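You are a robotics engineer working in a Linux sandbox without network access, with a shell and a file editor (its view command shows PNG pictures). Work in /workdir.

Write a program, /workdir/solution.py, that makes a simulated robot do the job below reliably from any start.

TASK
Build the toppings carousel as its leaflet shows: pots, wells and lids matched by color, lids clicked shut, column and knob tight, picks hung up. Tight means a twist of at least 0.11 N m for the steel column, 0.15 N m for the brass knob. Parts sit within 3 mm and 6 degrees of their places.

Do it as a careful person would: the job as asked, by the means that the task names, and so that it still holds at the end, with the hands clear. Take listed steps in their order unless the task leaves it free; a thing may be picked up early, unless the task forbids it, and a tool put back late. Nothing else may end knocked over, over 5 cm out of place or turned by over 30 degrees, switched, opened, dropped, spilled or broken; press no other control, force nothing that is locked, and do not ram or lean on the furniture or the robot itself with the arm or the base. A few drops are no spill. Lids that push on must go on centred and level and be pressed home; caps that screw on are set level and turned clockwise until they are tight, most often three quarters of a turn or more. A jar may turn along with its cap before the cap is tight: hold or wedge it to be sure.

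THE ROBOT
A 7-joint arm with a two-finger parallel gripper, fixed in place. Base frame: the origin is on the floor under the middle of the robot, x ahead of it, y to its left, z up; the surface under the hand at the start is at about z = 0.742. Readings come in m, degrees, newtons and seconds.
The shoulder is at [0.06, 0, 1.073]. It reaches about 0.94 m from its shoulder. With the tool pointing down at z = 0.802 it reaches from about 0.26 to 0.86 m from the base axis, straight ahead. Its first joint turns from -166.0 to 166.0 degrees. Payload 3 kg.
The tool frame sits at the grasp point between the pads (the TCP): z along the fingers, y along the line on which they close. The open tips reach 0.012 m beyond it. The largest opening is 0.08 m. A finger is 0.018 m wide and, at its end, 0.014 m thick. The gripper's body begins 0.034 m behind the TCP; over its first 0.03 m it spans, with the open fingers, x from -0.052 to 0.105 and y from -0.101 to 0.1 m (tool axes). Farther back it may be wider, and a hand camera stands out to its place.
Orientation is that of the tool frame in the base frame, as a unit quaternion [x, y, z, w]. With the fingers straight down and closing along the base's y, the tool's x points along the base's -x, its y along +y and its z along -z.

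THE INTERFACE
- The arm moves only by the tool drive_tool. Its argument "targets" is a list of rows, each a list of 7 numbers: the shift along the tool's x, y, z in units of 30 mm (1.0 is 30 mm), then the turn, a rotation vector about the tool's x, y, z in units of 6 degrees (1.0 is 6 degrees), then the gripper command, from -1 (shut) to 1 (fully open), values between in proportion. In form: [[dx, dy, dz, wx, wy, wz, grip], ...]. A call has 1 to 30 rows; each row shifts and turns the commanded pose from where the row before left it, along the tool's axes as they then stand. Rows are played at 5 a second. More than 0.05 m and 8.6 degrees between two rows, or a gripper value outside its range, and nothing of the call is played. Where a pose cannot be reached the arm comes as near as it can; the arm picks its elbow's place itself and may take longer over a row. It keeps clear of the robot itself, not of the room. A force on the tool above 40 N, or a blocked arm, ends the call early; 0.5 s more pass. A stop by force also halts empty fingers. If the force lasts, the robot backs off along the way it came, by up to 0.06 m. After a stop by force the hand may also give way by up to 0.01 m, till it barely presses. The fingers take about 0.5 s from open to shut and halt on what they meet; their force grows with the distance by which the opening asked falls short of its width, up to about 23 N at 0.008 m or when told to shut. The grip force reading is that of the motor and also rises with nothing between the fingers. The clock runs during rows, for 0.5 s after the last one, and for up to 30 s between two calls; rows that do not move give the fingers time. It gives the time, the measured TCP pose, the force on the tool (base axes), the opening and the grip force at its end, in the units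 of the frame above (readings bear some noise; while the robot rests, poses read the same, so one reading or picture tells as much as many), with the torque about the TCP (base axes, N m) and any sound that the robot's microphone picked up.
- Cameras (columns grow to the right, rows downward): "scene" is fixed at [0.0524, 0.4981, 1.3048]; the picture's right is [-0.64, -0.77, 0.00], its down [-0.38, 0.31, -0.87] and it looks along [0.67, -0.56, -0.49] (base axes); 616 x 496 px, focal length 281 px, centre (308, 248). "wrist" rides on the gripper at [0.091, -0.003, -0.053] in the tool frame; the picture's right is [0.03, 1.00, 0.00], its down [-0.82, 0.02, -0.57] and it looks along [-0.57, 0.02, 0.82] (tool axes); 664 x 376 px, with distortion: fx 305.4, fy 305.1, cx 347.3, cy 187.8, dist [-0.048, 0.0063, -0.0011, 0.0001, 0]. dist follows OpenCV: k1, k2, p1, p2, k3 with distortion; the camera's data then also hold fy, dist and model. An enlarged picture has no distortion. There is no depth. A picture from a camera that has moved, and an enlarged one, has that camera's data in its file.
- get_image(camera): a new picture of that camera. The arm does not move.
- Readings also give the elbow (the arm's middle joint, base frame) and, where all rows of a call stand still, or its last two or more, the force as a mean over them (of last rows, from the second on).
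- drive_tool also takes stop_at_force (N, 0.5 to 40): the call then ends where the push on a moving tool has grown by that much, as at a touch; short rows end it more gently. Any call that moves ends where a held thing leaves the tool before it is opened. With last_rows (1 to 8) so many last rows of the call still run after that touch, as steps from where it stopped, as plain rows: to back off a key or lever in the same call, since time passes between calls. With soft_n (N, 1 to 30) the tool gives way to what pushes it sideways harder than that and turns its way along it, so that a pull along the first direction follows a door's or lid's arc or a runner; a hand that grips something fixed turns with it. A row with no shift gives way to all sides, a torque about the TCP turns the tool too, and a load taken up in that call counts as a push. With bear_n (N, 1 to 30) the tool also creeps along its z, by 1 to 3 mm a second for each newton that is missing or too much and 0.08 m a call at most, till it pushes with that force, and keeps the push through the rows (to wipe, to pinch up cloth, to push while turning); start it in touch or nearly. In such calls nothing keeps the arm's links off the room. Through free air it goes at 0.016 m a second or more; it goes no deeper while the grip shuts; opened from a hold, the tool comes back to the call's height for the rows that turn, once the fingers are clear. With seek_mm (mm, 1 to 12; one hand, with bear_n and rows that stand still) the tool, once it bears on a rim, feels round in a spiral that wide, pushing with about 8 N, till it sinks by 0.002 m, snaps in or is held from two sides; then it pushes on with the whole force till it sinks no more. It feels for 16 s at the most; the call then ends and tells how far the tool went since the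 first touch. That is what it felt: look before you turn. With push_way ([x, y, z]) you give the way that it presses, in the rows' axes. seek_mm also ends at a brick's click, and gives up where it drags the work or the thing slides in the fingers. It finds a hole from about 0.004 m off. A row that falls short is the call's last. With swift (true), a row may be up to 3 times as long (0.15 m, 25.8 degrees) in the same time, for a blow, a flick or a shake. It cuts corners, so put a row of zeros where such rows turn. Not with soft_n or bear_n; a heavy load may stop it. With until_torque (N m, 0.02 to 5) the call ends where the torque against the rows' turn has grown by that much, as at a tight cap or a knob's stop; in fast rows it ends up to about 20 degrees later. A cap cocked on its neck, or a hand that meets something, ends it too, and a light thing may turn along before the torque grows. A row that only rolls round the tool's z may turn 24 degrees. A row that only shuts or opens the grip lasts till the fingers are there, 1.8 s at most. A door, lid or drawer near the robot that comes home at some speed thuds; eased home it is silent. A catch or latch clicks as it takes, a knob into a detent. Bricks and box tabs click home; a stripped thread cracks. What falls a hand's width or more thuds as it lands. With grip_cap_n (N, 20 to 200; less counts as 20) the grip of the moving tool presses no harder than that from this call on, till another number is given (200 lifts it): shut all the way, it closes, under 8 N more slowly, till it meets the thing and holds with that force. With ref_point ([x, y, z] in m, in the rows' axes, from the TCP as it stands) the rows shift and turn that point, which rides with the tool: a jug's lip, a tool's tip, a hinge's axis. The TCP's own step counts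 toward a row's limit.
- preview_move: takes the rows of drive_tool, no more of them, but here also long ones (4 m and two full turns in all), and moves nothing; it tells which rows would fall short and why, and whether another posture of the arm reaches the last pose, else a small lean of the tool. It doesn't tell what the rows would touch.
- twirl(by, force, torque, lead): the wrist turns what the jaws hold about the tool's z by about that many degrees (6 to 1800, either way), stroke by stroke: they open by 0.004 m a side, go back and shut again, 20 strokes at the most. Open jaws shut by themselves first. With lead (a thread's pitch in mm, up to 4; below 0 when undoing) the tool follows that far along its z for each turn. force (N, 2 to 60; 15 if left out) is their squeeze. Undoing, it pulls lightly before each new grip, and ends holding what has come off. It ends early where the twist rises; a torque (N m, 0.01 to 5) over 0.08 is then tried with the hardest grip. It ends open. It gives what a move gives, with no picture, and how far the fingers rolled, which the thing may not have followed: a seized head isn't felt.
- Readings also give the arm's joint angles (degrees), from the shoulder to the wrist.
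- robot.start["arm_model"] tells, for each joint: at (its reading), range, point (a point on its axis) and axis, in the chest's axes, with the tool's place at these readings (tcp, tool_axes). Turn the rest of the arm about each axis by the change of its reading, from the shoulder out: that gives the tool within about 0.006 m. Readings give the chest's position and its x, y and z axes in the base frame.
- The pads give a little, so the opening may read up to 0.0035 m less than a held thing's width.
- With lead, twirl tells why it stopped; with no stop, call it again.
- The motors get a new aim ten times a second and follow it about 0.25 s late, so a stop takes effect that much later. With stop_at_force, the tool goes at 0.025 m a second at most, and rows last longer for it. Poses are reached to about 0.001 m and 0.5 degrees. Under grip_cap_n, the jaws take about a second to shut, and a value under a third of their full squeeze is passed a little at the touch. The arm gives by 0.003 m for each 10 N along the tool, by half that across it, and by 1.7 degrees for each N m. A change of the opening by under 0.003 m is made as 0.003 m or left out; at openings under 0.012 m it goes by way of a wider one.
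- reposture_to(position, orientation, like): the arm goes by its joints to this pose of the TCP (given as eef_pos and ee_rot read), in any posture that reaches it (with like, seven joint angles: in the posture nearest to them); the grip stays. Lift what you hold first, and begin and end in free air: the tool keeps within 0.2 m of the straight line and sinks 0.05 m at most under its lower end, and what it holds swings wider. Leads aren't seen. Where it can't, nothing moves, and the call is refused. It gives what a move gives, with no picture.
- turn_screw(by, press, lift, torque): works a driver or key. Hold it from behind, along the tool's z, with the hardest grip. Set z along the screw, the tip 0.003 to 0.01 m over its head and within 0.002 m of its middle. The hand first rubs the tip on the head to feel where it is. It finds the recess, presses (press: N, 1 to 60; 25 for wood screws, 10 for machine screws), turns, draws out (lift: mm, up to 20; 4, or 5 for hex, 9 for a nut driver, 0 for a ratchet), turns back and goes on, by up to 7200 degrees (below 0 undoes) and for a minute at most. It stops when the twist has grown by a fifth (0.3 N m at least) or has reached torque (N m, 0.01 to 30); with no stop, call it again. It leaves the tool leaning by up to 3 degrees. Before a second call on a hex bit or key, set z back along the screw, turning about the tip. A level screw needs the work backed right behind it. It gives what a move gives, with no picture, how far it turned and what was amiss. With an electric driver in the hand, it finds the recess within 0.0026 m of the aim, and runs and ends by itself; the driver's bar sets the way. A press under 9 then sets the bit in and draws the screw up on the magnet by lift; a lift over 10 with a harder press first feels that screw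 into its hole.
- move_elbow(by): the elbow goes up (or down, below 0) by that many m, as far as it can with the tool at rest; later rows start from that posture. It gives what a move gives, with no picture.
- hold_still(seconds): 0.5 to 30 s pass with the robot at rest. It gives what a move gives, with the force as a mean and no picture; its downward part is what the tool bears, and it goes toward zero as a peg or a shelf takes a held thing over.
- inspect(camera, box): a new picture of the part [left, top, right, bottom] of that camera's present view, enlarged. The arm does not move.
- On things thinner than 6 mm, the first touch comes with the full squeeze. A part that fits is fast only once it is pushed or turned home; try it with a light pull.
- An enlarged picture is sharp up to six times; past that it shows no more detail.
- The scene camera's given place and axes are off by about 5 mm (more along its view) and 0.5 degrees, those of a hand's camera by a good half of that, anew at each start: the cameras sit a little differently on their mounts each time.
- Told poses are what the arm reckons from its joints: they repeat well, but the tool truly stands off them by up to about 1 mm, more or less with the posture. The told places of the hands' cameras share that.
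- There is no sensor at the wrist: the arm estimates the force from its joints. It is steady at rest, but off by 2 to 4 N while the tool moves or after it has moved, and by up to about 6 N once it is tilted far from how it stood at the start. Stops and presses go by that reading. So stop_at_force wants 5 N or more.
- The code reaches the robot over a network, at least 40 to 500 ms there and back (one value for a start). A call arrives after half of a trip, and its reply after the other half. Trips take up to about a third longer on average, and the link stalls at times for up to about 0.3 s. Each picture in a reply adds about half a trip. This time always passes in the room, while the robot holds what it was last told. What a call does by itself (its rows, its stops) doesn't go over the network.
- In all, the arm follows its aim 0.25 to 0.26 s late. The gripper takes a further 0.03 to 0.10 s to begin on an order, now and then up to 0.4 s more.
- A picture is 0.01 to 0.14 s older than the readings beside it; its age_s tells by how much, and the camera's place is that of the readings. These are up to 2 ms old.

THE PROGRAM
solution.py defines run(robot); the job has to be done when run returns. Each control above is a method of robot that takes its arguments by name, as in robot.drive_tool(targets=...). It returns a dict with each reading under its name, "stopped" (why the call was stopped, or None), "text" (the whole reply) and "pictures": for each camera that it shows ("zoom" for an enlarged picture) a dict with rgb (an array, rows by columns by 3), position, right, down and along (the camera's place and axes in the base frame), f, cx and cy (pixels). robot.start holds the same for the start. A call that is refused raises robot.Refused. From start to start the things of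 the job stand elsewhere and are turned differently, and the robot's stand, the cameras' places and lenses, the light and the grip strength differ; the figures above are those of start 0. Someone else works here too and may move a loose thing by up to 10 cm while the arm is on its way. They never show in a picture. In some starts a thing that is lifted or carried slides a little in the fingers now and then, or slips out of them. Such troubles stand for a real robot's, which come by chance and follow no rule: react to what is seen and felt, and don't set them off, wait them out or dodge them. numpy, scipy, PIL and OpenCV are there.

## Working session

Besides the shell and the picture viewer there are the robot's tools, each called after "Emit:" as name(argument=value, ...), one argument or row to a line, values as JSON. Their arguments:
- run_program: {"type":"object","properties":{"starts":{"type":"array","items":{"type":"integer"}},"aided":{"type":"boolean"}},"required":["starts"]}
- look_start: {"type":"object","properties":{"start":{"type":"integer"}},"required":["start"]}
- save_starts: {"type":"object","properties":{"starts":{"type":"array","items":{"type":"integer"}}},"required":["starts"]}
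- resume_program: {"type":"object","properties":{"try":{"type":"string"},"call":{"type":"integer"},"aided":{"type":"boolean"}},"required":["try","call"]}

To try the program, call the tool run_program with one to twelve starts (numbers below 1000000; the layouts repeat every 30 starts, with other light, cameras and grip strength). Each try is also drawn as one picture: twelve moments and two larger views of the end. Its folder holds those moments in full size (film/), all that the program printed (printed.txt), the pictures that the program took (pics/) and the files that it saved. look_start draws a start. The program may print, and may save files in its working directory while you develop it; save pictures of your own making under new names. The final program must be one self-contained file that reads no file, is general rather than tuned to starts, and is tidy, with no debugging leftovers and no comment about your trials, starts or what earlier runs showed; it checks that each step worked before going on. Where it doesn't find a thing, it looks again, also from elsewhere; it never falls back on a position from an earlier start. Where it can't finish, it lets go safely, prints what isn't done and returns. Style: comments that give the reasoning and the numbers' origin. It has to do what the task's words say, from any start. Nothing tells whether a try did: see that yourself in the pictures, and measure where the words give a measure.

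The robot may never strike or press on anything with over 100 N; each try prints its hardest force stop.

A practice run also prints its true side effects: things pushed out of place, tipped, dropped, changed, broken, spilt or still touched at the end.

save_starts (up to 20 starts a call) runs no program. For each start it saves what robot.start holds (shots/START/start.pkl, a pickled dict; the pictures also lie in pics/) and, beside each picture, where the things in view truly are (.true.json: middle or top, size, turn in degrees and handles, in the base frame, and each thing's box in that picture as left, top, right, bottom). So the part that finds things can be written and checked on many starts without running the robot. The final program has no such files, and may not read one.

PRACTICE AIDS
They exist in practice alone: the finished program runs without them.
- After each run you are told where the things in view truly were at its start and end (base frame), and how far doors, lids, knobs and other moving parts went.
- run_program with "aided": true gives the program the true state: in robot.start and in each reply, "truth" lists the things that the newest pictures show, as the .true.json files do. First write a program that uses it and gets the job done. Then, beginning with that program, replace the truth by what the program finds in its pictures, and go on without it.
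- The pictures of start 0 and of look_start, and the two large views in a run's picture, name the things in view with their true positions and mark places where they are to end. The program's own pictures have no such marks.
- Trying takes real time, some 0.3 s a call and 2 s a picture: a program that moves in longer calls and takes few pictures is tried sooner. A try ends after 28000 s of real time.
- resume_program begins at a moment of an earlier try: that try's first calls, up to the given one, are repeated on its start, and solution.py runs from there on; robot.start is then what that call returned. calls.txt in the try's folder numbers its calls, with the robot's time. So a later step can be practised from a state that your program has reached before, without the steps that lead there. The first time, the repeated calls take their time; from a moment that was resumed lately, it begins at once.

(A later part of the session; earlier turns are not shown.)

```bash
cd /workdir && cat src/p2_vision.py
```

```text
# ---------------------------------------------------------------- seeing

class Camera:
    """What is learnt about the hand camera; older pictures gain from it too."""

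    def __init__(self):
        self.mount = np.zeros(6)  # shift and turn off its told place, in its own axes
        self.white = np.ones(3, np.float32)  # the grey table's colour, to undo the colour cast


class View:
    """A picture without distortion, with the camera's place and the fingers' at the time."""

    def __init__(self, picture, camera, hand):
        self.rgb = np.asarray(picture["rgb"], np.uint8)
        self.told = np.asarray(picture["position"], float)
        self.told_axes = np.c_[picture["right"], picture["down"], picture["along"]]
        self.f = picture["f"]
        self.centre = np.array([picture["cx"], picture["cy"]]) - 0.5
        self.camera, self.hand = camera, hand
        self.fields = {}

    @property
    def eye(self):
        return self.told + self.told_axes @ self.camera.mount[:3]

    def project(self, points, change=0.0):
        mount = self.camera.mount + change
        axes = self.told_axes @ turned(mount[3:])
        q = (points - self.told - self.told_axes @ mount[:3]) @ axes
        return self.centre + self.f * q[..., :2] / np.maximum(q[..., 2:], 1e-3)

    def within(self, uv, border=3):
        (u, v), (rows, columns) = uv.T, self.rgb.shape[:2]
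        return (u > border) & (v > border) & (u < columns - 1 - border) & (v < rows - 1 - border)

    def pixel(self, point):
        """Size of a pixel at that point."""
        return max((point - self.told) @ self.told_axes[:, 2], 0.02) / self.f

    def read(self, layer, points, shifts=np.zeros(3)):
        """A layer's values where the points show, for each shift; zero outside the picture."""
        axes = self.told_axes @ turned(self.camera.mount[3:])
        x, y, z = (np.add.outer(shifts @ axis, (points - self.eye) @ axis) for axis in axes.T)
        z = self.f / np.maximum(z, 1e-3)
        columns, rows = (
            ((across * z + middle + 0.5) * (size / full) + 1).clip(0, size + 1).astype(int)
            for across, middle, size, full
            in zip((x, y), self.centre, layer.shape[::-1], self.rgb.shape[1::-1]))
        return np.pad(layer, 1)[rows, columns]

    @cached_property
    def soft(self):
        """Square roots, so that edges in the shade count about as much as those in the light."""
        return cv2.GaussianBlur(np.sqrt(self.rgb.astype(np.float32) + 8), (0, 0), 0.9)

    @staticmethod
    def slopes(image):
        """Squared slope per pixel as a complex number, its angle twice the slope's direction."""
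        slope = cv2.Sobel(image, cv2.CV_32F, 1, 0) + 1j * cv2.Sobel(image, cv2.CV_32F, 0, 1)
        return (slope * slope).sum(2) / 64

    @cached_property
    def grain(self):
        """The slope that mere noise gives: most of any picture is plain surface."""
        return float(np.sqrt(np.percentile(abs(self.slopes(self.soft))[::3, ::3], 35))) + 0.005

    def field(self, shrink):
        """Edge directions of the picture made smaller, of length 1 on any clear edge."""
        if shrink not in self.fields:
            image = cv2.resize(self.soft, None, fx=1 / shrink, fy=1 / shrink,
                               interpolation=cv2.INTER_AREA)
            slopes = self.slopes(image)
            self.fields[shrink] = slopes / (abs(slopes) + (0.1 + 1.5 * self.grain) ** 2)
        return self.fields[shrink]

    @cached_property
    def blurred(self):
        return cv2.GaussianBlur(self.rgb.astype(np.float32), (0, 0), 1.3) + 1

    @cached_property
    def hsv(self):
        return cv2.split(cv2.cvtColor(self.blurred / self.camera.white, cv2.COLOR_RGB2HSV))

    @cached_property
    def bare(self):
        """Where a whole picture shows bare table: wide grey stretches without an edge."""
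        slope = np.sqrt(abs(self.slopes(np.log(self.blurred + 12))))
        plain = (slope < 0.025 + 3 * np.percentile(slope, 30)) & (self.hsv[1] < 0.22)
        labels, _ = ndimage.label(ndimage.binary_opening(plain, np.ones((5, 5))))
        return (np.bincount(labels.ravel())[labels] > 0.05 * labels.size) & (labels > 0)

    @cached_property
    def painted(self):
        """For each paint, where the picture may show it."""
        hue, saturation, value = self.hsv
        level, pale = np.median(value), saturation < 0.25
        masks = {paint: ((hue - low) % 360 < high - low) & ~pale
                 for paint, (low, high) in HUES.items()}
        # Yellow, wood and brass burn out to white under a lamp.
        masks["yellow"] |= pale & (value > 1.2 * level) & ~self.bare
        return {**masks, "black": value < 0.45 * level,
                "grey": pale & (value < 1.1 * level) & ~self.bare}

    def wears(self, body, paint):
        """The share of the body's near side that has this paint. Tops tell less: they glare,
        and a pot's shows its topping."""
        way = angle_of(body.local(self.eye))
        side = [heading(way + angle) * body.shape.radius * 0.85 + UP * height * MM
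                for angle in (-35, 0, 35) for height in np.linspace(*CORES[body.kind], 3)]
        return self.read(self.painted[paint], body.world(np.array(side))).mean()

    def covered(self, bodies):
        """Where these bodies show, with a border for their blurred edges."""
        mask = np.zeros(self.rgb.shape[:2], np.uint8)
        for body in bodies:
            uv = self.project(body.skin)
            if self.within(uv).any():
                cv2.fillConvexPoly(mask, cv2.convexHull(uv.clip(-999, 1999).astype(np.int32)), 1)
        return cv2.dilate(mask, np.ones((11, 11), np.uint8)) > 0

    def shows(self, points):
        shown = self.within(self.project(points))
        shown[shown] = ~self.behind_fingers(points[shown])
        return shown

    def behind_fingers(self, points):
        tcp, axes, width = self.hand
        eye = (self.eye - tcp) @ axes
        ray = (points - self.eye) @ axes + 1e-9
        hidden = np.zeros(len(points), bool)
        for box in finger_boxes(width):
            cuts = (box[:, None] - eye) / ray
            enter, leave = cuts.min(0).max(1), cuts.max(0).min(1)
            hidden |= (enter < leave) & (enter < 1) & (leave > 0)
        return hidden

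    def edges(self, body, others=()):
        """The body's edge points that nothing hides (own axes), their pixels and normals."""
        local, tangents = body.shape.edges(body.local(self.eye))
        points = body.world(local)
        sight = self.eye - points
        sight /= np.linalg.norm(sight, axis=1)[:, None]
        shown = ~self.behind_fingers(points)
        for other in (body, *others):
            along = ((other.middle - points) * sight).sum(1)
            miss = np.linalg.norm(points + sight * along[:, None] - other.middle, axis=1)
            near = shown & (miss < other.bulk)
            if near.any():
                steps = along[near, None] + np.arange(-other.bulk, other.bulk, 1.5 * MM)
                ray = points[near, None] + sight[near, None] * steps[..., None]
                shown[near] = ~(other.shape.holds(other.local(ray)) & (steps > MM)).any(1)
        uv = self.project(points[shown])
        way = self.project(body.world(local + 1e-4 * tangents)[shown]) - uv
        way /= np.linalg.norm(way, axis=1)[:, None] + 1e-12
        return local[shown], uv, np.c_[-way[:, 1], way[:, 0]]

    def likeness(self, body, shifts, step, others=()):
        """For each shift, how well the body's edges run along the picture's (-1 to 1)."""
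        local, _, normals = self.edges(body, others)
        if len(local) < 12:
            return np.zeros(len(shifts))
        some = slice(None, None, 1 + len(local) // 160)
        field = self.field(max(1, round(step / self.pixel(body.middle))))
        found = self.read(field, body.world(local[some]), shifts)
        return (found @ (normals[some, 0] - 1j * normals[some, 1]) ** 2).real / found.shape[1]

    def match(self, body, others, reach):
        """Looks across each of the body's edges, up to `reach`, for an edge in the picture.

        Gives the points (own axes), the pixels found, the normals, and weights (0: none).
        """
        local, uv, normals = self.edges(body, others)
        keep = self.within(uv)
        local, uv, normals = local[keep], uv[keep], normals[keep]
        if not len(uv):
            return local, uv, normals, np.zeros(0)
        reach = max(reach / self.pixel(body.middle), 1.5)
        steps = np.arange(-int(2 * reach) - 3, int(2 * reach) + 4) / 2
        line = uv[:, None] + normals[:, None] * steps[:, None]
        beside = 1.5 * np.c_[normals[:, 1], -normals[:, 0]][:, None]
        left, right = (cv2.remap(self.soft, (line + side).astype(np.float32), None,
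                                 cv2.INTER_CUBIC, borderMode=cv2.BORDER_REPLICATE)
                       for side in (beside, -beside))
        across = np.linalg.norm((left + right)[:, 4:] - (left + right)[:, :-4], axis=2) / 4
        along = np.linalg.norm(left - right, axis=2)[:, 3:-3] / 3
        before, slope, after, steps = across[:, :-2], across[:, 1:-1], across[:, 2:], steps[3:-3]
        least = 0.03 + 1.5 * self.grain
        peaks = (slope >= before) & (slope > after) & (slope > least) & (along < 0.5 * slope)
        best = (peaks * np.sqrt(slope) * np.exp(-(steps / reach) ** 2)).argmax(1)
        pick = np.arange(len(uv)), best
        bend = np.minimum(before + after - 2 * slope, -1e-9)
        offset = steps[best] + np.clip((before - after) / bend / 4, -0.5, 0.5)[pick]
        weight = peaks[pick] * np.minimum(slope[pick] / (4 * least), 1)
        return local, uv + normals * offset[:, None], normals, weight

    def support(self, body, others=()):
        """The share of the body's edges that the picture shows within a pixel or 0.5 mm."""
        local, found, _, weight = self.match(body, others, 0.7 * MM)
        miss = np.linalg.norm(self.project(body.world(local)) - found, axis=1)
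        near = np.exp(-(miss / max(1.2, 0.6 * MM / self.pixel(body.middle))) ** 4)
        return float(near[weight > 0].sum() / max(len(weight), 30))


def nudged(body, change):
    """The body shifted (0-2), turned about its middle (3-5) and grown (6)."""
    grown = replace(body, scale=body.scale * (1 + change[6]))
    return grown.swung(turned(change[3:6]), body.middle).shifted(change[:3])


def fit(views, body, others=(), shift=(4, 4, 0), turn=None, size=0.0, mount=False,
        reaches=(2, 1.2, 0.7, 0.5)):
    """Moves the body till its edges lie on those in the views, by robust least squares.

    `shift` (mm), `turn` and `size` say how far it may be off (0: not at all); `reaches` (mm)
    how far to look for edges in each round. With `mount`, the camera's seat is fitted too.
    """
    if turn is None:
        turn = 0, 0, 10 * (body.shape.count > 1 or 20 < body.tilt < 160)
    doubt = np.r_[np.array(shift) * MM, turn, size,
                  np.repeat([4 * MM, 0.3], 3) * mount]  # the seat's error: task text
    units = np.diag(doubt)[doubt > 0]
    amounts = np.zeros(len(units))
    camera = views[0].camera
    seat = camera.mount
    for reach in reaches:
        now = nudged(body, amounts @ units)
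        matches = [view.match(now, others, reach * MM) for view in views]
        # An edge is good to 0.7 pixels or 0.15 mm; neighbours err alike, so six count as one.
        noises = [max(0.7, 0.15 * MM / view.pixel(now.middle)) for view in views]
        weight = np.concatenate([match[3] for match in matches]) / 6

        def misses(amounts):
            change = amounts @ units
            moved, off = nudged(body, change), seat + change[7:] - camera.mount
            return np.concatenate([
                ((view.project(moved.world(local), off) - found) * normals).sum(1) / noise
                for view, noise, (local, found, normals, _) in zip(views, noises, matches)])

        miss, probes = misses(amounts), np.eye(len(units))
        slope = np.array([misses(amounts + 1e-3 * probe) - miss for probe in probes]).T / 1e-3
        step = np.zeros(len(units))
        for _ in range(6):
            trust = weight / (1 + ((miss + slope @ step) / (2.5 * reach)) ** 2)
            step = -np.linalg.solve(slope.T * trust @ slope + probes,
                                    slope.T * trust @ miss + amounts)
        amounts = amounts + step
        camera.mount = seat + (amounts @ units)[7:]
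    return nudged(body, amounts @ units)


def snap(views, bodies, shifts, step, others=()):
    """Of these bodies, each tried at all shifts (`step` apart), the one most like the views."""
    scores = np.mean([[view.likeness(body, shifts, step, others) for body in bodies]
                      for view in views], 0)
    which, where = np.unravel_index(scores.argmax(), scores.shape)
    return bodies[which].shifted(shifts[where]), scores.max()


def spins(body, step=1.5 * MM):
    """The body in all turns about its axis that put its wells or holes `step` apart."""
    if body.shape.count == 1:
        return [body]
    half = 180 / body.shape.count
    return [body.spun(a) for a in np.arange(-half, half, np.degrees(step / body.shape.offset))]
```

```bash
cd /workdir && cat src/p3_table.py src/p4_arm.py
```

```text
# ---------------------------------------------------------------- searching the table

CELL = 5 * MM
PLAN = np.stack(np.meshgrid(np.arange(-0.3, 1.1, CELL), np.arange(-1.0, 1.0, CELL), [0.0],
                            indexing="ij"), -1)[:, :, 0]  # all that the hand may come near


def distances(point):
    return np.hypot(PLAN[..., 0] - point[0], PLAN[..., 1] - point[1])


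OUT = distances(SHOULDER)


def core_of(body):
    return np.array([body.up(height) for height in np.linspace(*CORES[body.kind], 3)])


class Survey:
    """Whole pictures from several places, laid over a plan of the table."""

    def __init__(self, views, table):
        self.views, self.table = views, table
        self.bare_masks = [ndimage.binary_dilation(view.bare, iterations=2) for view in views]
        share = self.share(self.bare_masks, [table], OUT < 1.1)
        self.seen, self.bare = share >= 0, share > 0.2
        labels, count = ndimage.label(share > 0.5)
        if not count:
            raise Trouble("no table in sight")
        cells = np.argwhere(labels == np.bincount(labels[labels > 0]).argmax())
        cells = cells[:, ::-1].astype(np.int32)
        top = cv2.fillConvexPoly(np.zeros(OUT.shape, np.uint8), cv2.convexHull(cells), 1)
        self.top = ndimage.binary_erosion(top, iterations=3)  # the table, without the floor

    def share(self, masks, heights, area):
        """How often the spots at those heights over each cell fall into their view's mask;
        -1 where no view shows them."""
        hits, seen = np.zeros((2, *OUT.shape))
        for z in heights:
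            points = PLAN[area] + UP * z
            for view, mask in zip(self.views, masks):
                shown = view.shows(points)
                hits[area] += shown & view.read(mask, points)
                seen[area] += shown
        return np.where(seen > 0, hits / np.maximum(seen, 1), -1)

    def blotches(self, paint, body, area, count):
        """The likeliest places for such a body: its paint shows there, with bare table about."""
        area = area & self.top & ndimage.binary_dilation(~self.bare, iterations=3)
        share = self.share([view.painted[paint] for view in self.views], core_of(body)[:, 2], area)
        heat = (ndimage.gaussian_filter(share.clip(0), 0.6 * body.radius / CELL)
                * ndimage.gaussian_filter(self.bare * 1.0, (body.radius + 0.02) / CELL) ** 0.5)
        peaks = area & (heat > 0.08) & (heat == ndimage.maximum_filter(heat, 9))
        return PLAN[peaks][np.argsort(-heat[peaks])[:count]]

    def candidates(self, paint, poses, area, count, step=2 * MM):
        """(score, body) for the best of these poses at each blotch, judged by its edges in the
        four nearest views that show it, and by its paint in all of them."""
        found, radius, core = [], poses[0].radius, core_of(poses[0])
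        shifts = grid(0.008 + 0.45 * radius + apart(core[0], core[1]), step)
        for place in self.blotches(paint, poses[0], area, count):
            around = place + UP * core[1, 2] + grid(radius, 0.7 * radius)
            views = sorted((view for view in self.views if view.shows(around).mean() > 0.7),
                           key=lambda view: np.linalg.norm(view.eye - around[0]))
            if views:
                bodies = [pose.shifted(at_height(place - core_of(pose)[1], 0)) for pose in poses]
                body, likeness = snap(views[:4], bodies, shifts, step)
                if likeness > 0.3:
                    body = fit(views[:4], body, reaches=(3, 2, 1))
                    edges = np.mean([view.support(body) for view in views[:4]])
                    worn = np.mean([view.wears(body, paint) for view in views])
                    doubt = 1 + 0.3 / len(views)
                    found.append((edges * min(0.3 + worn, 1) / doubt, body))
        return found

    def identify(self, poses, near, reach, known=()):
        """Finds the parts named in `poses` (name: lists of poses that are alike in height).
        The surest and nearest matches come first and keep the others off their ground."""
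        area = (distances(near) < reach) & (OUT < 0.97)
        found, big = {}, [name for name in poses if name in ("base", "turntable")]
        for names in (big, [name for name in poses if name not in big]):
            for body in (*known, *found.values()):  # the turntable's wells look like lids
                area = area & (distances(body.middle) > body.radius)
            offers = [(score * (1 - 0.3 * apart(body.middle, near)), name, body)
                      for name in names for group in poses[name]
                      for score, body in self.candidates(PAINTS[name], group, area,
                                                         5 if len(group) > 15 else 16)]
            self.offers = getattr(self, "offers", []) + offers  #DEV
            for score, name, body in sorted(offers, key=lambda offer: -offer[0]):
                if score > 0.3 and name not in found and all(
                        apart(body.middle, other.middle) > 0.9 * (body.radius + other.radius)
                        for other in found.values()):
                    found[name] = body
                    self.scores = {**getattr(self, "scores", {}), name: score}  #DEV
        return found

    def heights(self, bodies):
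        """How high things stand on each cell, leaving out these bodies.

        A spot in the air is empty if bare table shows through it, or if most views have only
        the known bodies there. Things stand on the table, so the lowest empty spot counts.
        """
        heights = np.zeros(OUT.shape)
        strange = [~(view.covered(bodies) | bare) for view, bare in zip(self.views, self.bare_masks)]
        solid = (self.top | (OUT > 0.7)) & ~self.bare
        for z in np.arange(0, 0.2, 0.01):
            solid &= self.share(strange, [self.table + z], solid) > 0.5
            solid &= self.share(self.bare_masks, [self.table + z], solid) <= 0.2
            heights[solid] = z + 0.005
        return heights


# ---------------------------------------------------------------- the arm

TIP = 12 * MM    # the fingertips' reach beyond the TCP (robot's data)
PALM = 34 * MM   # from the TCP back to the gripper's body (robot's data)
WIDEST = 0.08


def finger_boxes(width):
    """Pads and shanks as boxes (two opposite corners) in the tool's axes."""
    pad = np.array([[-9, 0, -7], [9, 14, 12]]) * MM
    shank = np.array([[-10, 7, -17], [10, 21, -7]]) * MM
    root = np.array([[-11, 11, -34], [11, 27, -17]]) * MM
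    return [(box + [0, width / 2, 0]) * [1, side, 1]
            for box in (pad, shank, root) for side in (1, -1)]


# The rest of the hand, likewise: palm, its upper part, plug, camera, its bracket and wrist.
# From the robot's data and the scene camera's pictures, rounded outwards.
HAND = np.array([[[-23, -102, -60], [23, 102, -34]], [[-32, -102, -110], [32, 102, -60]],
                 [[-52, -18, -85], [-20, 18, -44]], [[74, -17, -85], [107, 17, -49]],
                 [[20, -17, -100], [80, 17, -68]], [[-46, -90, -270], [62, 50, -106]]]) * MM
WRIST = 0.07  # radius of the ball round the arm's sixth joint


class Chain:
    """The arm's joints, to tell beforehand whether a pose is within comfortable reach."""

    def __init__(self, start):
        model, chest = start["arm_model"], np.array(start["chest axes"])
        self.at, self.range = np.array(model["at"]), np.array(model["range"])
        self.points = start["chest position"] + np.array(model["point"]) @ chest
        self.axes = np.array(model["axis"]) @ chest
        self.tcp = np.array(start["eef_pos"])
        self.tool = Rotation.from_quat(start["ee_rot"]).as_matrix()

    def forward(self, angles):
        turn, shift, points, axes = np.eye(3), np.zeros(3), [], []
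        for point, axis, angle in zip(self.points, self.axes, angles - self.at):
            points.append(turn @ point + shift)
            axes.append(turn @ axis)
            turn = turn @ turned(axis * angle)
            shift = points[-1] - turn @ point
        return turn @ self.tcp + shift, turn @ self.tool, np.array(points), np.array(axes)

    def posture(self, tcp, axes):
        """Joint angles for a pose, with the elbow up; None where there are none."""
        way = bearing(tcp)
        roll = wrapped(way - yaw_of(axes), self.range[6].mean())
        angles = np.array([way, 25, 0, 115, 0, 40, roll])
        free = [0, 1, 3, 4, 5, 6]
        for _ in range(16):
            place, tool, points, hinges = self.forward(angles)
            miss = np.r_[tcp - place, cv2.Rodrigues(axes @ tool.T)[0].ravel()]
            if abs(miss).max() < 5e-4:
                # The arm is longest with its elbow at 27 degrees; 39 leaves 4 mm to spare.
                spare = np.minimum(angles - self.range[:, 0], self.range[:, 1] - angles)
                fits = angles[3] > 39 and (spare > [5, 5, 5, 4, 15, 6, 14]).all()
                return angles if fits else None
            slope = np.c_[np.cross(hinges, place - points), hinges][free]
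            step = np.linalg.solve(slope @ slope.T + 1e-5 * np.eye(6), slope @ miss)
            angles[free] += np.degrees(step / max(1, abs(step).max() / 0.6))
        return None


class Arm:
    """Turns poses into the rows of drive_tool and keeps the newest readings."""

    def __init__(self, robot):
        self.robot, self.chain = robot, Chain(robot.start)
        self.opening = WIDEST
        self.heard = ""
        self.note(robot.start)
        self.lens = robot.start["pictures"]["wrist"]
        self.lens_at = self.axes.T @ (self.lens["position"] - self.tcp)
        self.lens_axes = self.axes.T @ np.c_[self.lens["right"], self.lens["down"],
                                             self.lens["along"]]
        self.camera = Camera()

    def note(self, reply, aim=None):
        """Takes in a reply. Rows count from the commanded pose, which is never told, so it is
        reckoned: the last aim, drawn a little toward the readings. Taking them in full would
        make the arm hunt, since its joints stick by up to 1 mm."""
        self.reply = reply
        self.tcp = np.array(reply["eef_pos"], float)
        self.axes = Rotation.from_quat(reply["ee_rot"]).as_matrix()
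        self.width = reply["width"]
        self.heard += str(reply.get("heard") or "")
        self.aim = self.tcp, self.axes
        if aim and not reply["stopped"] and np.linalg.norm(aim[0] - self.tcp) < 4 * MM:
            self.aim = (aim[0] + 0.4 * (self.tcp - aim[0]),
                        aim[1] @ turned(0.4 * turn_of(aim[1].T @ self.axes)))
        return reply["stopped"]

    def follow(self, poses, pace, **options):
        """Drives through poses, at most `pace` and 7.5 degrees a row. Gives why it stopped."""
        stations, (tcp, axes) = [], self.aim
        for goal, goal_axes in poses:
            turn = turn_of(axes.T @ goal_axes)
            count = int(max(np.linalg.norm(goal - tcp) / pace, np.linalg.norm(turn) / 7.5)) + 1
            stations += [(tcp + (goal - tcp) * k / count, axes @ turned(turn * k / count))
                         for k in range(1, count + 1)]
            tcp, axes = goal, goal_axes
        for first in range(0, len(stations), 30):
            rows, (tcp, axes) = [], self.aim
            for goal, goal_axes in stations[first:first + 30]:
                rows.append(np.r_[axes.T @ (goal - tcp) / 0.03, turn_of(axes.T @ goal_axes) / 6,
                                  2 * self.opening / WIDEST - 1].tolist())
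                tcp, axes = goal, goal_axes
            if self.note(self.robot.drive_tool(targets=rows, **options), (tcp, axes)):
                break
        return self.reply["stopped"]

    def move(self, tcp, axes=None, pace=0.02, **options):
        return self.follow([(tcp, self.aim[1] if axes is None else axes)], pace, **options)

    def stay(self, rows, **options):
        return self.follow([self.aim] * rows, 1.0, **options)

    def jaws(self, opening):
        self.opening = float(np.clip(opening, 0, WIDEST))
        self.stay(2)

    def settle(self, tcp, axes):
        """Moves to a pose and takes out what the joints' sticking leaves."""
        for _ in range(4):
            self.move(tcp, axes, 0.012)
            if self.reply["stopped"] or apart(self.tcp, tcp) < 0.3 * MM:
                break
        return self.reply["stopped"]

    def view(self, point=None, radius=0.0, from_hand=False):
        """The hand camera's whole picture, or an enlarged one of a ball round a point.
        With `from_hand`, the view measures in the tool's frame."""
        lens = self.lens
        size = np.array(np.shape(lens["rgb"])[1::-1])
        box = [0, 0, *size]
        if point is not None:
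            q = ((point - self.tcp) @ self.axes - self.lens_at) @ self.lens_axes - self.camera.mount[:3]
            depth = max(q[2], 0.02)
            slant = min(np.hypot(q[0], q[1]) / depth, 1.5)
            middle = ((lens["cx"], lens["cy"])
                      + lens["f"] * q[:2] / depth * (1 + lens.get("dist", [0])[0] * slant ** 2))
            half = max(lens["f"] * radius / depth * np.hypot(1, slant), 28)  # sharp to six times
            middle = np.clip(middle, 0, size)
            box = [*np.maximum(middle - half, 0), *np.minimum(middle + half, size)]
        reply = self.robot.inspect(camera="wrist", box=[int(edge) for edge in box])
        picture, hand = dict(reply["pictures"]["zoom"]), (self.tcp, self.axes, self.width)
        if from_hand:
            picture["position"], hand = picture["position"] - self.tcp, (0, np.eye(3), self.width)
            for key in ("position", "right", "down", "along"):
                picture[key] = picture[key] @ self.axes
        return View(picture, self.camera, hand)

    def facing(self, point, axes, distance):
        """The TCP's place from which the camera has the point in its middle."""
        return point - axes @ (self.lens_at + distance * self.lens_axes[:, 2])
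```

```bash
cd /workdir && cat src/p5_bench.py
```

```text
# ---------------------------------------------------------------- moving and looking

class Bench:
    """Knows what stands where, moves the hand clear of it all, and looks for the parts."""

    def __init__(self, robot):
        self.robot, self.arm = robot, Arm(robot)
        self.table, self.scale = TABLE_ABOUT, 1.0
        self.parts = {}                     # name: body, as last seen
        self.heights = np.zeros(OUT.shape)  # of everything else on the table
        self.top = np.zeros(OUT.shape, bool)
        self.clutter = np.zeros((0, 3))
        self.load = None                    # the held body, in the tool's frame

    # ---- keeping clear

    def others(self, *skipped):
        return [body for name, body in self.parts.items() if name not in skipped]

    def obstacles(self, *skipped):
        return np.vstack([self.clutter] + [body.skin for body in self.others(*skipped)])

    def room(self, obstacles, tcp, axes, opening, load=None):
        """The hand's distance from the obstacles, and from the table but for the fingers."""
        boxes = [*HAND, *(np.sort(box, 0) for box in finger_boxes(opening))]
        if load:
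            boxes.append([load.skin.min(0), load.skin.max(0)])
        low, high = np.array(boxes).transpose(1, 0, 2)
        bottoms = tcp[2] + np.minimum(low * axes[2], high * axes[2]).sum(1)
        points = (obstacles - tcp) @ axes
        points = points[((points > low.min(0) - 0.03) & (points < high.max(0) + 0.03)).all(1)]
        out = np.maximum(low[:, None] - points, points - high[:, None])
        gaps = np.linalg.norm(out.clip(0), axis=2) + out.max(2).clip(max=0)
        return min(gaps.min(initial=0.03), bottoms[:len(HAND)].min() - self.table)

    def merit(self, obstacles, tcp, axes, opening):
        """How good a pose is: its room, as far as that matters; -1 where it's out of reach."""
        room = min(self.room(obstacles, tcp, axes, opening), 0.014)
        angles = self.arm.chain.posture(tcp, axes) if room > -0.005 else None
        if angles is None or self.arm.chain.posture(tcp + 0.06 * UP, axes) is None:
            return -1.0
        wrist = self.arm.chain.forward(angles)[2][5]
        gap = np.linalg.norm(obstacles - wrist, axis=1).min(initial=wrist[2] - self.table)
        # Of poses with like room, that with the least rolling wins: 1 mm for 60 degrees.
        return min(room, gap - WRIST) - abs(angles[6] - self.arm.reply["joint angles"][6]) * MM / 60

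    def drive(self, stopped):
        """Checks a move that should have met nothing."""
        if self.load and (self.arm.width < 5 * MM or "left the tool" in str(stopped)):
            raise Trouble("it slipped out of the fingers")
        if stopped:
            raise Trouble(stopped)

    def travel(self, tcp, axes, or_higher=False):
        """Goes up, round the shoulder and down, no higher than what stands between asks."""
        arm, obstacles = self.arm, self.obstacles()
        ends = []
        for place, turn in (arm.aim, (tcp, axes)):
            way = bearing(place)
            yaw = way - wrapped(way - yaw_of(turn), arm.chain.range[6].mean())  # last joint's stop
            ends.append((np.array([way, apart(place), place[2], yaw]), turned(-UP * yaw) @ turn))
        (first, lean), (last, last_lean) = ends
        bend = turn_of(lean.T @ last_lean)
        count = max(apart(arm.tcp, tcp) / 0.028, abs(last - first)[3] / 7, np.linalg.norm(bend) / 7)
        places, turns = [], []
        for share in np.linspace(0, 1, int(count) + 2):
            way, out, z, yaw = first + (last - first) * share
            turn = turned(UP * yaw) @ lean @ turned(bend * share)
            hang = -(self.load.skin @ turn[2]).min() if self.load else 0
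            place = SHOULDER + heading(way) * out + UP * max(z, self.table + max(hang, TIP) + 0.02)
            while self.room(obstacles, place, turn, max(arm.opening, arm.width), self.load) < 0.018:
                place = place + 0.01 * UP
            places.append(place)
            turns.append(turn)
        places = np.array(places)
        z = ndimage.maximum_filter1d(places[:, 2], 3)
        goal = places[-1].copy() if or_higher else tcp
        places[:, 2] = np.minimum(np.maximum.accumulate(z), np.maximum.accumulate(z[::-1])[::-1])
        poses = list(zip(places, turns))
        # A row at rest at each corner keeps the arm from cutting it.
        self.drive(arm.follow([poses[0], *poses, poses[-1], (goal, axes), (goal, axes)], 0.03))
        if np.linalg.norm(arm.tcp - goal) > 0.01:
            raise Trouble("the arm fell short")

    def face(self, point, distance, yaw=0.0, lean=0.0):
        """Brings a point into the camera's middle, or as near to that as the arm reaches.
        `yaw` counts from straight outwards."""
        axes = attitude(bearing(point) + yaw, lean)
        tcp = self.arm.facing(point, axes, distance)
        while self.arm.chain.posture(tcp, axes) is None and abs(apart(tcp) - 0.55) > 0.02:
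            tcp = tcp + heading(bearing(tcp)) * 0.02 * np.sign(0.55 - apart(tcp))
        self.travel(tcp, axes, or_higher=True)

    # ---- finding the parts

    def sweep(self, ways, rings=((0.38, 0.32, -15), (0.66, 0.28, -10))):
        """Whole pictures in these directions, on rings (radius, height, lean) round the robot."""
        views, ways = [], sorted(ways, key=lambda way: way * -bearing(self.arm.tcp))
        self.arm.jaws(WIDEST)
        for out, height, lean in rings:
            for way in ways:
                self.travel(SHOULDER + heading(way) * out + UP * (self.table + height),
                            attitude(way, lean), or_higher=True)
                views.append(self.arm.view())
            ways.reverse()
        return views

    def calibrate(self):
        """Finds the base. Views of it from all round give the camera's true seat, the table's
        height and the kit's size. Gives the whole pictures taken on the way."""
        arm = self.arm
        views = self.sweep((-50, -17, 17, 50), rings=[(0.45, 0.32, -10)])
        colours = np.vstack([view.blurred[60:250:4, 150:500:4].reshape(-1, 3) for view in views])
        tints = colours / colours[:, 1:2]
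        for reach in (1, 0.2, 0.1, 0.05):  # closes in on the commonest tint
            arm.camera.white = np.median(tints[abs(tints - arm.camera.white).max(1) < reach], 0)
        sizes = [Body("base", UP * self.table, np.eye(3), scale)
                 for scale in np.arange(0.88, 1.13, 0.03)]
        offers = Survey(views, self.table).candidates("grey", sizes, OUT < 0.85, 8, 4 * MM)
        for _, base in sorted(offers, key=lambda offer: -offer[0])[:3]:
            close = []
            for yaw, lean, distance in CALIBRATION_VIEWS:
                self.face(base.middle, distance, yaw, lean)
                close.append(arm.view(base.middle, 0.075))
                if len(close) == 1:
                    bodies = [replace(size, foot=base.foot) for size in sizes]
                    base = fit(close, snap(close, bodies, grid(0.02, 0.002), 0.002)[0], size=0.05)
                else:
                    base = fit(close, base, shift=(8, 8, 8), size=0.05, mount=True,
                               reaches=(9, 6, 4, 2.5, 1.2))
                if close[-1].support(base) < 0.35:
                    break
            else:
                for _ in range(2):
                    base = fit(close + views, base, shift=(8, 8, 8), size=0.05, mount=True)
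                self.parts["base"], self.table, self.scale = base, base.foot[2], base.scale
                return views
            arm.camera.mount = np.zeros(6)
        raise Trouble("the base is not to be seen")

    def poses(self, name, fallen=False):
        """Lists of the poses in which a part may rest on the table."""
        body = Body(kind_of(name), UP * self.table, np.eye(3), self.scale)
        groups = [spins(body, 4 * MM)]
        if body.kind == "pick":
            groups = [[replace(body, kind="handle").shifted(UP * 5.5 * MM * self.scale)]]
        for tilt in FALLEN.get(body.kind, ()) if fallen else ():
            down = body.swung(turned([0, tilt, 0]), body.middle).resting(self.table)
            groups.append(spins(down, 4 * MM) if tilt == 180 else
                          [down.swung(turned(UP * yaw), down.middle) for yaw in range(0, 360, 8)])
        return groups

    def survey(self, views, names, near, reach, fallen):
        """Looks for these parts in whole pictures. Gives the survey if it has them all."""
        survey = Survey(views, self.table)
        found = survey.identify({name: self.poses(name, fallen) for name in names}, near, reach,
                                self.others(*names))
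        self.parts.update(found)
        return survey if len(found) == len(names) else None

    def take_stock(self):
        """Finds all parts, and maps what else stands on the table."""
        views = self.calibrate()
        base = self.parts["base"].foot
        for ways, fallen in (((-42, -14, 14, 42), False), ((-60, -28, 0, 28, 60), True)):
            views += self.sweep(bearing(base) + np.array(ways))
            missing = [name for name in PAINTS if name not in self.parts]
            survey = self.survey(views, missing, base, 0.9 if fallen else 0.62, fallen)
            if survey:
                return self.chart(survey)
        raise Trouble("not found: " + ", ".join(name for name in PAINTS if name not in self.parts))

    def chart(self, survey):
        """Notes the heights of all that is no part, as points for `room`."""
        self.top |= survey.top
        self.heights = survey.heights(self.others())
        for body in self.others():
            if body.kind == "handle":  # the picks hide their block from the survey
                self.heights[distances(body.foot) < 0.022] = body.up(54)[2] - self.table
        self.clutter = np.vstack([
            PLAN[tall] + np.outer(self.table + self.heights[tall] - drop, UP)
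            for drop in np.arange(0, 0.2, 0.03)
            for tall in [(self.heights > drop + 0.012) & (OUT < 1.02)
                         & (np.indices(OUT.shape).sum(0) % 2 == 0)]])

    def seek(self, name, near):
        """Looks for a part that is not where it was: round about, then all over the table."""
        self.parts.pop(name, None)
        self.arm.jaws(WIDEST)
        views = []
        for yaw, lean in ((0, -15), (-70, 0), (70, 0), (160, 0)):
            self.face(at_height(near, self.table), 0.36, yaw, lean)
            views.append(self.arm.view())
        if not self.survey(views, [name], near, 0.22, True):
            views += self.sweep(bearing(near) + np.array([-45, -15, 15, 45]))
            if not self.survey(views, [name], near, 0.9, True):
                raise Trouble(f"the {name} is not to be seen")

    def sight(self, name, body, reach=0.012, any_spin=False):
        """Measures a part that should be within `reach` of `body`. None if it is not there."""
        arm, others = self.arm, self.others(name)
        if self.load:
            others.append(self.load.from_frame(arm.tcp, arm.axes))
        view = self.last_view = arm.view(body.middle, body.bulk + reach / 2)
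        step = 1.2 * MM
        body = snap([view], spins(body) if any_spin else [body], grid(reach, step), step, others)[0]
        body = fit([view], body, others, reaches=(3, 2, 1.2, 0.7, 0.5))
        return body if view.support(body, others) > 0.4 else None
```

```bash
cd /workdir && cat src/p6_job.py
```

```text
# ---------------------------------------------------------------- handling a part

class Hands(Bench):
    """Takes parts up, sets them down, and stands them up again after a fall."""

    def __init__(self, robot):
        super().__init__(robot)
        self.held = None    # name of the part in the fingers
        self.last_at = {}   # where each part was last known to be

    def opening_for(self, body, spare=0.014):
        return min(2 * GRIPS[body.kind][0] * MM * self.scale + spare, WIDEST)

    def grasp_pose(self, body, yaw, lean):
        """The tool's pose that holds a body: as deep as the fingertips may go."""
        _, height, floor = GRIPS[body.kind]
        axes, contact = attitude(yaw, lean), body.up(height)
        lowest = body.up(floor)[2] if body.tilt < 30 else body.span[0]
        tips = TIP * np.cos(np.radians(lean)) + 9 * MM * abs(np.sin(np.radians(lean)))
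        short = max(lowest + 1.3 * MM + tips - contact[2], 0) / np.cos(np.radians(lean))
        return contact - short * axes[:, 2], axes

    def choose_grasp(self, name):
        """Yaw and lean with which to take an upright part: straight down where that goes."""
        body, obstacles = self.parts[name], self.obstacles(name)
        offers = []
        for leans in ([0], [12, -12], [22, -22], [30, -30], [-40]):
            offers += [(self.merit(obstacles, *self.grasp_pose(body, yaw, lean),
                                   self.opening_for(body)), yaw, lean)
                       for lean in leans for yaw in bearing(body.foot) + np.arange(0, 360, 12)]
            if max(offers)[0] > 0.003:
                break
        if max(offers)[0] < -0.003:
            raise Unreachable(f"no way to the {name}")
        return max(offers)[1:]

    def remeasure(self, name, any_spin=False):
        """Looks at a loose part again. Gives how far it is from where it was thought to be."""
        before = self.parts[name]
        body = self.sight(name, before, any_spin=any_spin)
        if body is None:
            self.last_at[name] = self.parts.pop(name).middle
            raise Trouble(f"the {name} is not where it was")
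        self.parts[name] = body
        return apart(body.middle, before.middle)

    def take(self, name, yaw, lean):
        """Grips a part. It is measured again at each stage, as someone may have moved it."""
        arm = self.arm
        body = self.parts[name]
        tcp, axes = self.grasp_pose(body, yaw, lean)
        clear = body.span[1] - tcp[2] + TIP + 0.008  # the fingertips just over its top
        arm.opening = self.opening_for(body)
        self.travel(tcp + UP * (clear + 0.04), axes)
        self.remeasure(name, any_spin=True)
        self.drive(arm.settle(self.grasp_pose(self.parts[name], yaw, lean)[0] + UP * clear, axes))
        if self.remeasure(name) > 3 * MM:
            raise Trouble(f"the {name} moved")
        body = self.parts[name]
        tcp = self.grasp_pose(body, yaw, lean)[0]
        if arm.move(tcp, axes, 0.005, stop_at_force=8) and arm.tcp[2] > tcp[2] + 2.5 * MM:
            raise Trouble("the fingers met something")
        arm.jaws(0)
        if abs(arm.width + MM - self.opening_for(body, 0)) > 3.5 * MM:
            arm.jaws(self.opening_for(body))
            raise Trouble(f"the fingers missed the {name}")
        load = self.parts.pop(name).in_frame(arm.tcp, arm.axes)
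        load = load.shifted([0, -load.up(GRIPS[load.kind][1])[1], 0])  # the jaws centre it
        # It still stands on the table, so its height is known. That fixes its size as this
        # picture shows it, and by that size later pictures tell its distance.
        view = arm.view(body.middle, body.bulk + 0.006, from_hand=True)
        load = fit([view], load, shift=(1, 0.3, 0.1), size=0.01)
        self.held, self.load = name, replace(load, kind=kind_of(name))
        lift = 0.056 * self.scale if body.kind == "handle" else 0.012  # a pick leaves its block
        self.drive(arm.move(arm.aim[0] + UP * lift, pace=0.008))

    def check_load(self):
        """Measures the held part, which may have slid in the fingers. Gives how far."""
        arm, load = self.arm, self.load
        view = arm.view(arm.tcp + arm.axes @ load.middle, load.bulk + 0.008, from_hand=True)
        pivot = load.up(GRIPS[load.kind][1])
        tipped = [load.swung(turned([0, angle, 0]), pivot) for angle in np.arange(-21, 22, 3)]
        slides = grid(0.012, MM)[:, [0, 2, 1]]
        fits = [fit([view], guess, shift=(1, 0.1, 2), turn=(0.2, 3, 0.2))
                for guess in (load, snap([view], tipped, slides, MM)[0])]
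        # The simpler story wins unless the picture clearly tells another.
        scores = [view.support(body) - 0.08 * k for k, body in enumerate([load, *fits])]
        self.load = [load, *fits][np.argmax(scores)]
        return float(np.linalg.norm(self.load.skin - load.skin, axis=1).max())

    def carrying(self, foot, yaw, tilt=0.0):
        """The tool's pose that brings the held part's foot there, with its axis at that tilt."""
        axis = self.arm.axes @ self.load.axis
        way = turn_of(righting(axis))
        axes = turned(way * (1 - tilt / max(np.linalg.norm(way), 1e-6))) @ self.arm.axes
        axes = turned(UP * (yaw - yaw_of(axes))) @ axes
        return foot - axes @ self.load.foot, axes

    def choose_yaw(self, foot):
        """The yaw with which the hand has most room to bring the held part there."""
        obstacles, opening = self.obstacles(), self.opening_for(self.load, 0.008)
        merit, yaw = max((self.merit(obstacles, *self.carrying(foot, yaw), opening), yaw)
                         for yaw in bearing(foot) + np.arange(0, 360, 6))
        if merit < -0.004:
            raise Trouble(f"no room to bring the {self.held} there")
        return yaw

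    def release(self, spare=0.008):
        """Lets go and draws the fingers off upwards."""
        arm = self.arm
        body = replace(self.load.from_frame(arm.tcp, arm.axes), scale=self.scale)
        self.parts[self.held], self.held, self.load = body, None, None
        arm.jaws(self.opening_for(body, spare))
        self.drive(arm.move(at_height(arm.aim[0], body.span[1] + TIP + 0.012), pace=0.01))

    def free_spot(self, radius, near):
        """A bare place in easy reach, out of the carousel's way and not far off."""
        taken = ~self.top | (self.heights > 0.012)
        taken |= distances(self.parts["base"].foot) < SHAPES["turntable"].radius + 0.03
        for body in self.others():
            taken |= distances(body.middle) < (body.radius if body.tilt < 30 else body.bulk)
        room = ndimage.distance_transform_edt(~taken) * CELL - radius
        merit = 6 * np.minimum(room, 0.045) - distances(near) - 9 * (abs(OUT - 0.57) > 0.16)
        return PLAN.reshape(-1, 3)[merit.argmax()] + UP * self.table

    def put_down(self):
        """Stands the held part on a free spot."""
        spot = self.free_spot(self.load.radius, self.arm.tcp)
        yaw = self.choose_yaw(spot)
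        self.travel(*self.carrying(spot + UP * 0.02, yaw))
        self.check_load()
        self.drive(self.arm.move(*self.carrying(spot + UP * 0.008, yaw)))
        self.arm.move(*self.carrying(spot - UP * 0.002, yaw), 0.002, stop_at_force=6)
        self.release()


# ---------------------------------------------------------------- the job

class Builder(Hands):
    """Puts the parts together."""

    def __init__(self, robot):
        super().__init__(robot)
        self.built = ["base"]
        self.wells = {}  # colour: its well's number

    def home(self, name):
        """Where a part belongs, as the part that bears it now stands."""
        kind = kind_of(name)
        bearer, height = self.parts[bearer_of(name)], SEATS[kind][1]
        foot = bearer.up(height)
        if kind == "pot":
            foot = bearer.mark(self.wells[PAINTS[name]], height)
        elif kind == "pick":
            foot = bearer.mark(ORDER.index(name) % 3, height)
        return Body(kind, foot, np.eye(3), self.scale)

    def follow_bearer(self, name, body):
        """Notes a built part's new pose, and takes along all that rides on it."""
        before = self.parts[name]
        for rider in self.built[1:]:
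            if bearer_of(rider) == name:
                self.follow_bearer(rider, self.parts[rider].in_frame(before.foot, before.axes)
                                   .from_frame(body.foot, body.axes))
        self.parts[name] = body

    def read_wells(self, view):
        """Tells the wells apart by the coloured rings round them."""
        turntable = self.parts["turntable"]
        ring = np.array([heading(angle) for angle in range(0, 360, 10)]) * 24.7 * MM * self.scale
        votes = np.array([[view.read(view.painted[colour], turntable.mark(k, 13.8) + ring).mean()
                           for k in range(5)] for colour in HUES])
        self.wells = dict(zip(HUES, linear_sum_assignment(-votes)[1]))

    def clear_ground(self):
        """Moves aside the parts that the turntable would cover or put out of the hand's reach."""
        for name in ORDER[2:]:
            body = self.parts.get(name)
            if body and body.kind != "handle":
                need = max(body.radius + 0.015, 0.052 * (body.height < 0.04))  # the hand's plug
                rim = SHAPES["turntable"].radius * self.scale
                if apart(body.foot, self.parts["base"].foot) < rim + need:
                    self.take(name, *self.choose_grasp(name))
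                    self.put_down()

    def drag_turntable(self):
        """Draws the turntable nearer, with the shut fingers in its nearest well."""
        arm, turntable = self.arm, self.parts["turntable"]
        k = min(range(5), key=lambda k: apart(turntable.mark(k, 0)))
        way = bearing(turntable.foot)
        axes = attitude(way, 22)
        arm.jaws(0)
        self.travel(turntable.mark(k, 6.3) + UP * 0.09, axes)
        self.remeasure("turntable")
        tcp = self.parts["turntable"].mark(k, 6.3) + UP * 0.016 - heading(way) * 0.005
        self.drive(arm.move(tcp + UP * 0.015, axes))
        arm.move(tcp, axes, 0.003, stop_at_force=7)
        arm.move(arm.aim[0] - heading(way) * 0.05, axes, 0.005, stop_at_force=15)
        self.drive(arm.move(arm.aim[0] + heading(way) * 0.004, axes))
        self.drive(arm.move(arm.aim[0] + UP * 0.06, axes))
        self.seek("turntable", turntable.foot - heading(way) * 0.04)

    def fetch(self, name):
        """Ends with the part in the fingers, held so that it can go into its place."""
        if name not in self.parts:
            self.seek(name, self.last_at[name])
        try:
            yaw, lean = self.choose_grasp(name)
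        except Unreachable:
            if name != "turntable":
                raise
            self.drag_turntable()
            yaw, lean = self.choose_grasp(name)
        self.take(name, yaw, lean)
        if lean and name in TWISTS:  # it is screwed about the tool's axis
            self.put_down()
            self.take(name, *self.choose_grasp(name))

    def line_up(self, name):
        """Brings the held part just over the mouth of its place. Gives the hand's yaw."""
        _, _, depth, short = np.array([0, 0, *SEATS[kind_of(name)][2:]]) * MM * self.scale
        bearer = bearer_of(name)
        yaw = self.choose_yaw(self.home(name).foot + UP * short)
        self.travel(*self.carrying(self.home(name).foot + UP * (depth + 0.045), yaw))
        self.check_load()
        if name != "turntable":  # it fills the camera's view; the base was measured just before
            body = self.sight(bearer, self.parts[bearer])
            if body is None:
                raise Trouble(f"the {bearer} is not where it was")
            self.follow_bearer(bearer, body)
        for gap in (0.015, 0.004, 0.004):
            self.drive(self.arm.settle(*self.carrying(self.home(name).foot + UP * (depth + gap), yaw)))
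            if not self.check_load() and gap < 0.01:
                break
        return yaw

    def missing(self, name):
        """How far the held part still is over its place."""
        return (self.arm.tcp + self.arm.axes @ self.load.foot - self.home(name).foot)[2]

    def insert(self, name):
        """Lowers the held part into its place by touch, and feels round if it meets a rim."""
        arm = self.arm
        short = SEATS[kind_of(name)][3] * MM * self.scale
        for _ in range(3):
            yaw = self.line_up(name)
            beyond = 0 if name == "ring" else 0.004
            tcp, axes = self.carrying(self.home(name).foot + UP * (short - beyond), yaw)
            for feel in (False, False, True):
                if feel:
                    arm.stay(3, bear_n=10, seek_mm=3)
                    tcp = at_height(arm.aim[0], tcp[2])
                arm.move(tcp, axes, 1.5 * MM, stop_at_force=8)
                self.drive(None)
                if self.missing(name) < short + 2 * MM:
                    return
            self.drive(arm.move(arm.aim[0] + UP * 0.01))
        raise Trouble(f"the {name} does not go in")

    def click_shut(self):
        """Presses the held lid till it clicks; 25 N is the most that one takes (task text)."""
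        arm = self.arm
        for _ in range(4):
            if "snap" in arm.heard or arm.reply["wrist_force"][2] > 28:
                break
            arm.move(arm.aim[0] - UP * 0.003, pace=MM)
        if "snap" not in arm.heard:
            raise Trouble("the lid did not click")

    def screw_tight(self, name):
        arm = self.arm
        for _ in range(4):
            arm.note(self.robot.twirl(by=1800, force=20, torque=0.2, lead=1))
            if arm.reply["stopped"]:
                break
        arm.opening = arm.width

    def inspect_carousel(self, name):
        """Looks at the carousel from above: is the newest part in its place?"""
        home = self.home(name)
        self.arm.opening = WIDEST
        self.face(home.middle, 0.26, wrapped(yaw_of(self.arm.axes) - bearing(home.foot)))
        axis = "turntable" if "turntable" in self.built else "base"
        body = self.sight(axis, self.parts[axis], any_spin=True)
        if body:
            self.follow_bearer(axis, body)
        home = replace(self.home(name), kind="handle" if home.kind == "pick" else home.kind)
        body = self.sight(name, home, 0.006, any_spin=True)
        if body is None or apart(body.foot, home.foot) > 2.5 * MM:
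            raise Trouble(f"the {name} does not sit right")
        self.parts[name] = replace(body, kind=kind_of(name))
        if name == "turntable":
            self.read_wells(self.last_view)

    def mount(self, name):
        if name == "turntable":
            self.clear_ground()
        if self.held != name:
            self.fetch(name)
        self.arm.heard = ""
        self.insert(name)
        if kind_of(name) == "lid":
            self.click_shut()
        if name in TWISTS:
            self.screw_tight(name)
        self.release()
        self.inspect_carousel(name)
        self.built.append(name)

    def recover(self):
        arm = self.arm
        if self.load and arm.width < 5 * MM:
            self.last_at[self.held], self.held, self.load = arm.tcp, None, None
        arm.move(arm.aim[0] + UP * 0.03)

    def persist(self, step, *arguments):
        for _ in range(5):
            try:
                return step(*arguments)
            except Trouble as trouble:
                print(f"{trouble}; trying again")
                self.recover()
        raise Trouble("too many tries")

    def build(self):
        self.persist(self.take_stock)
        for name in ORDER:
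            self.persist(self.mount, name)


def run(robot):
    builder = Builder(robot)
    try:
        builder.build()
        print("The carousel is built.")
    except Trouble as trouble:
        print(f"Stopped: {trouble}. Not done:", ", ".join(ORDER[len(builder.built) - 1:]))
```

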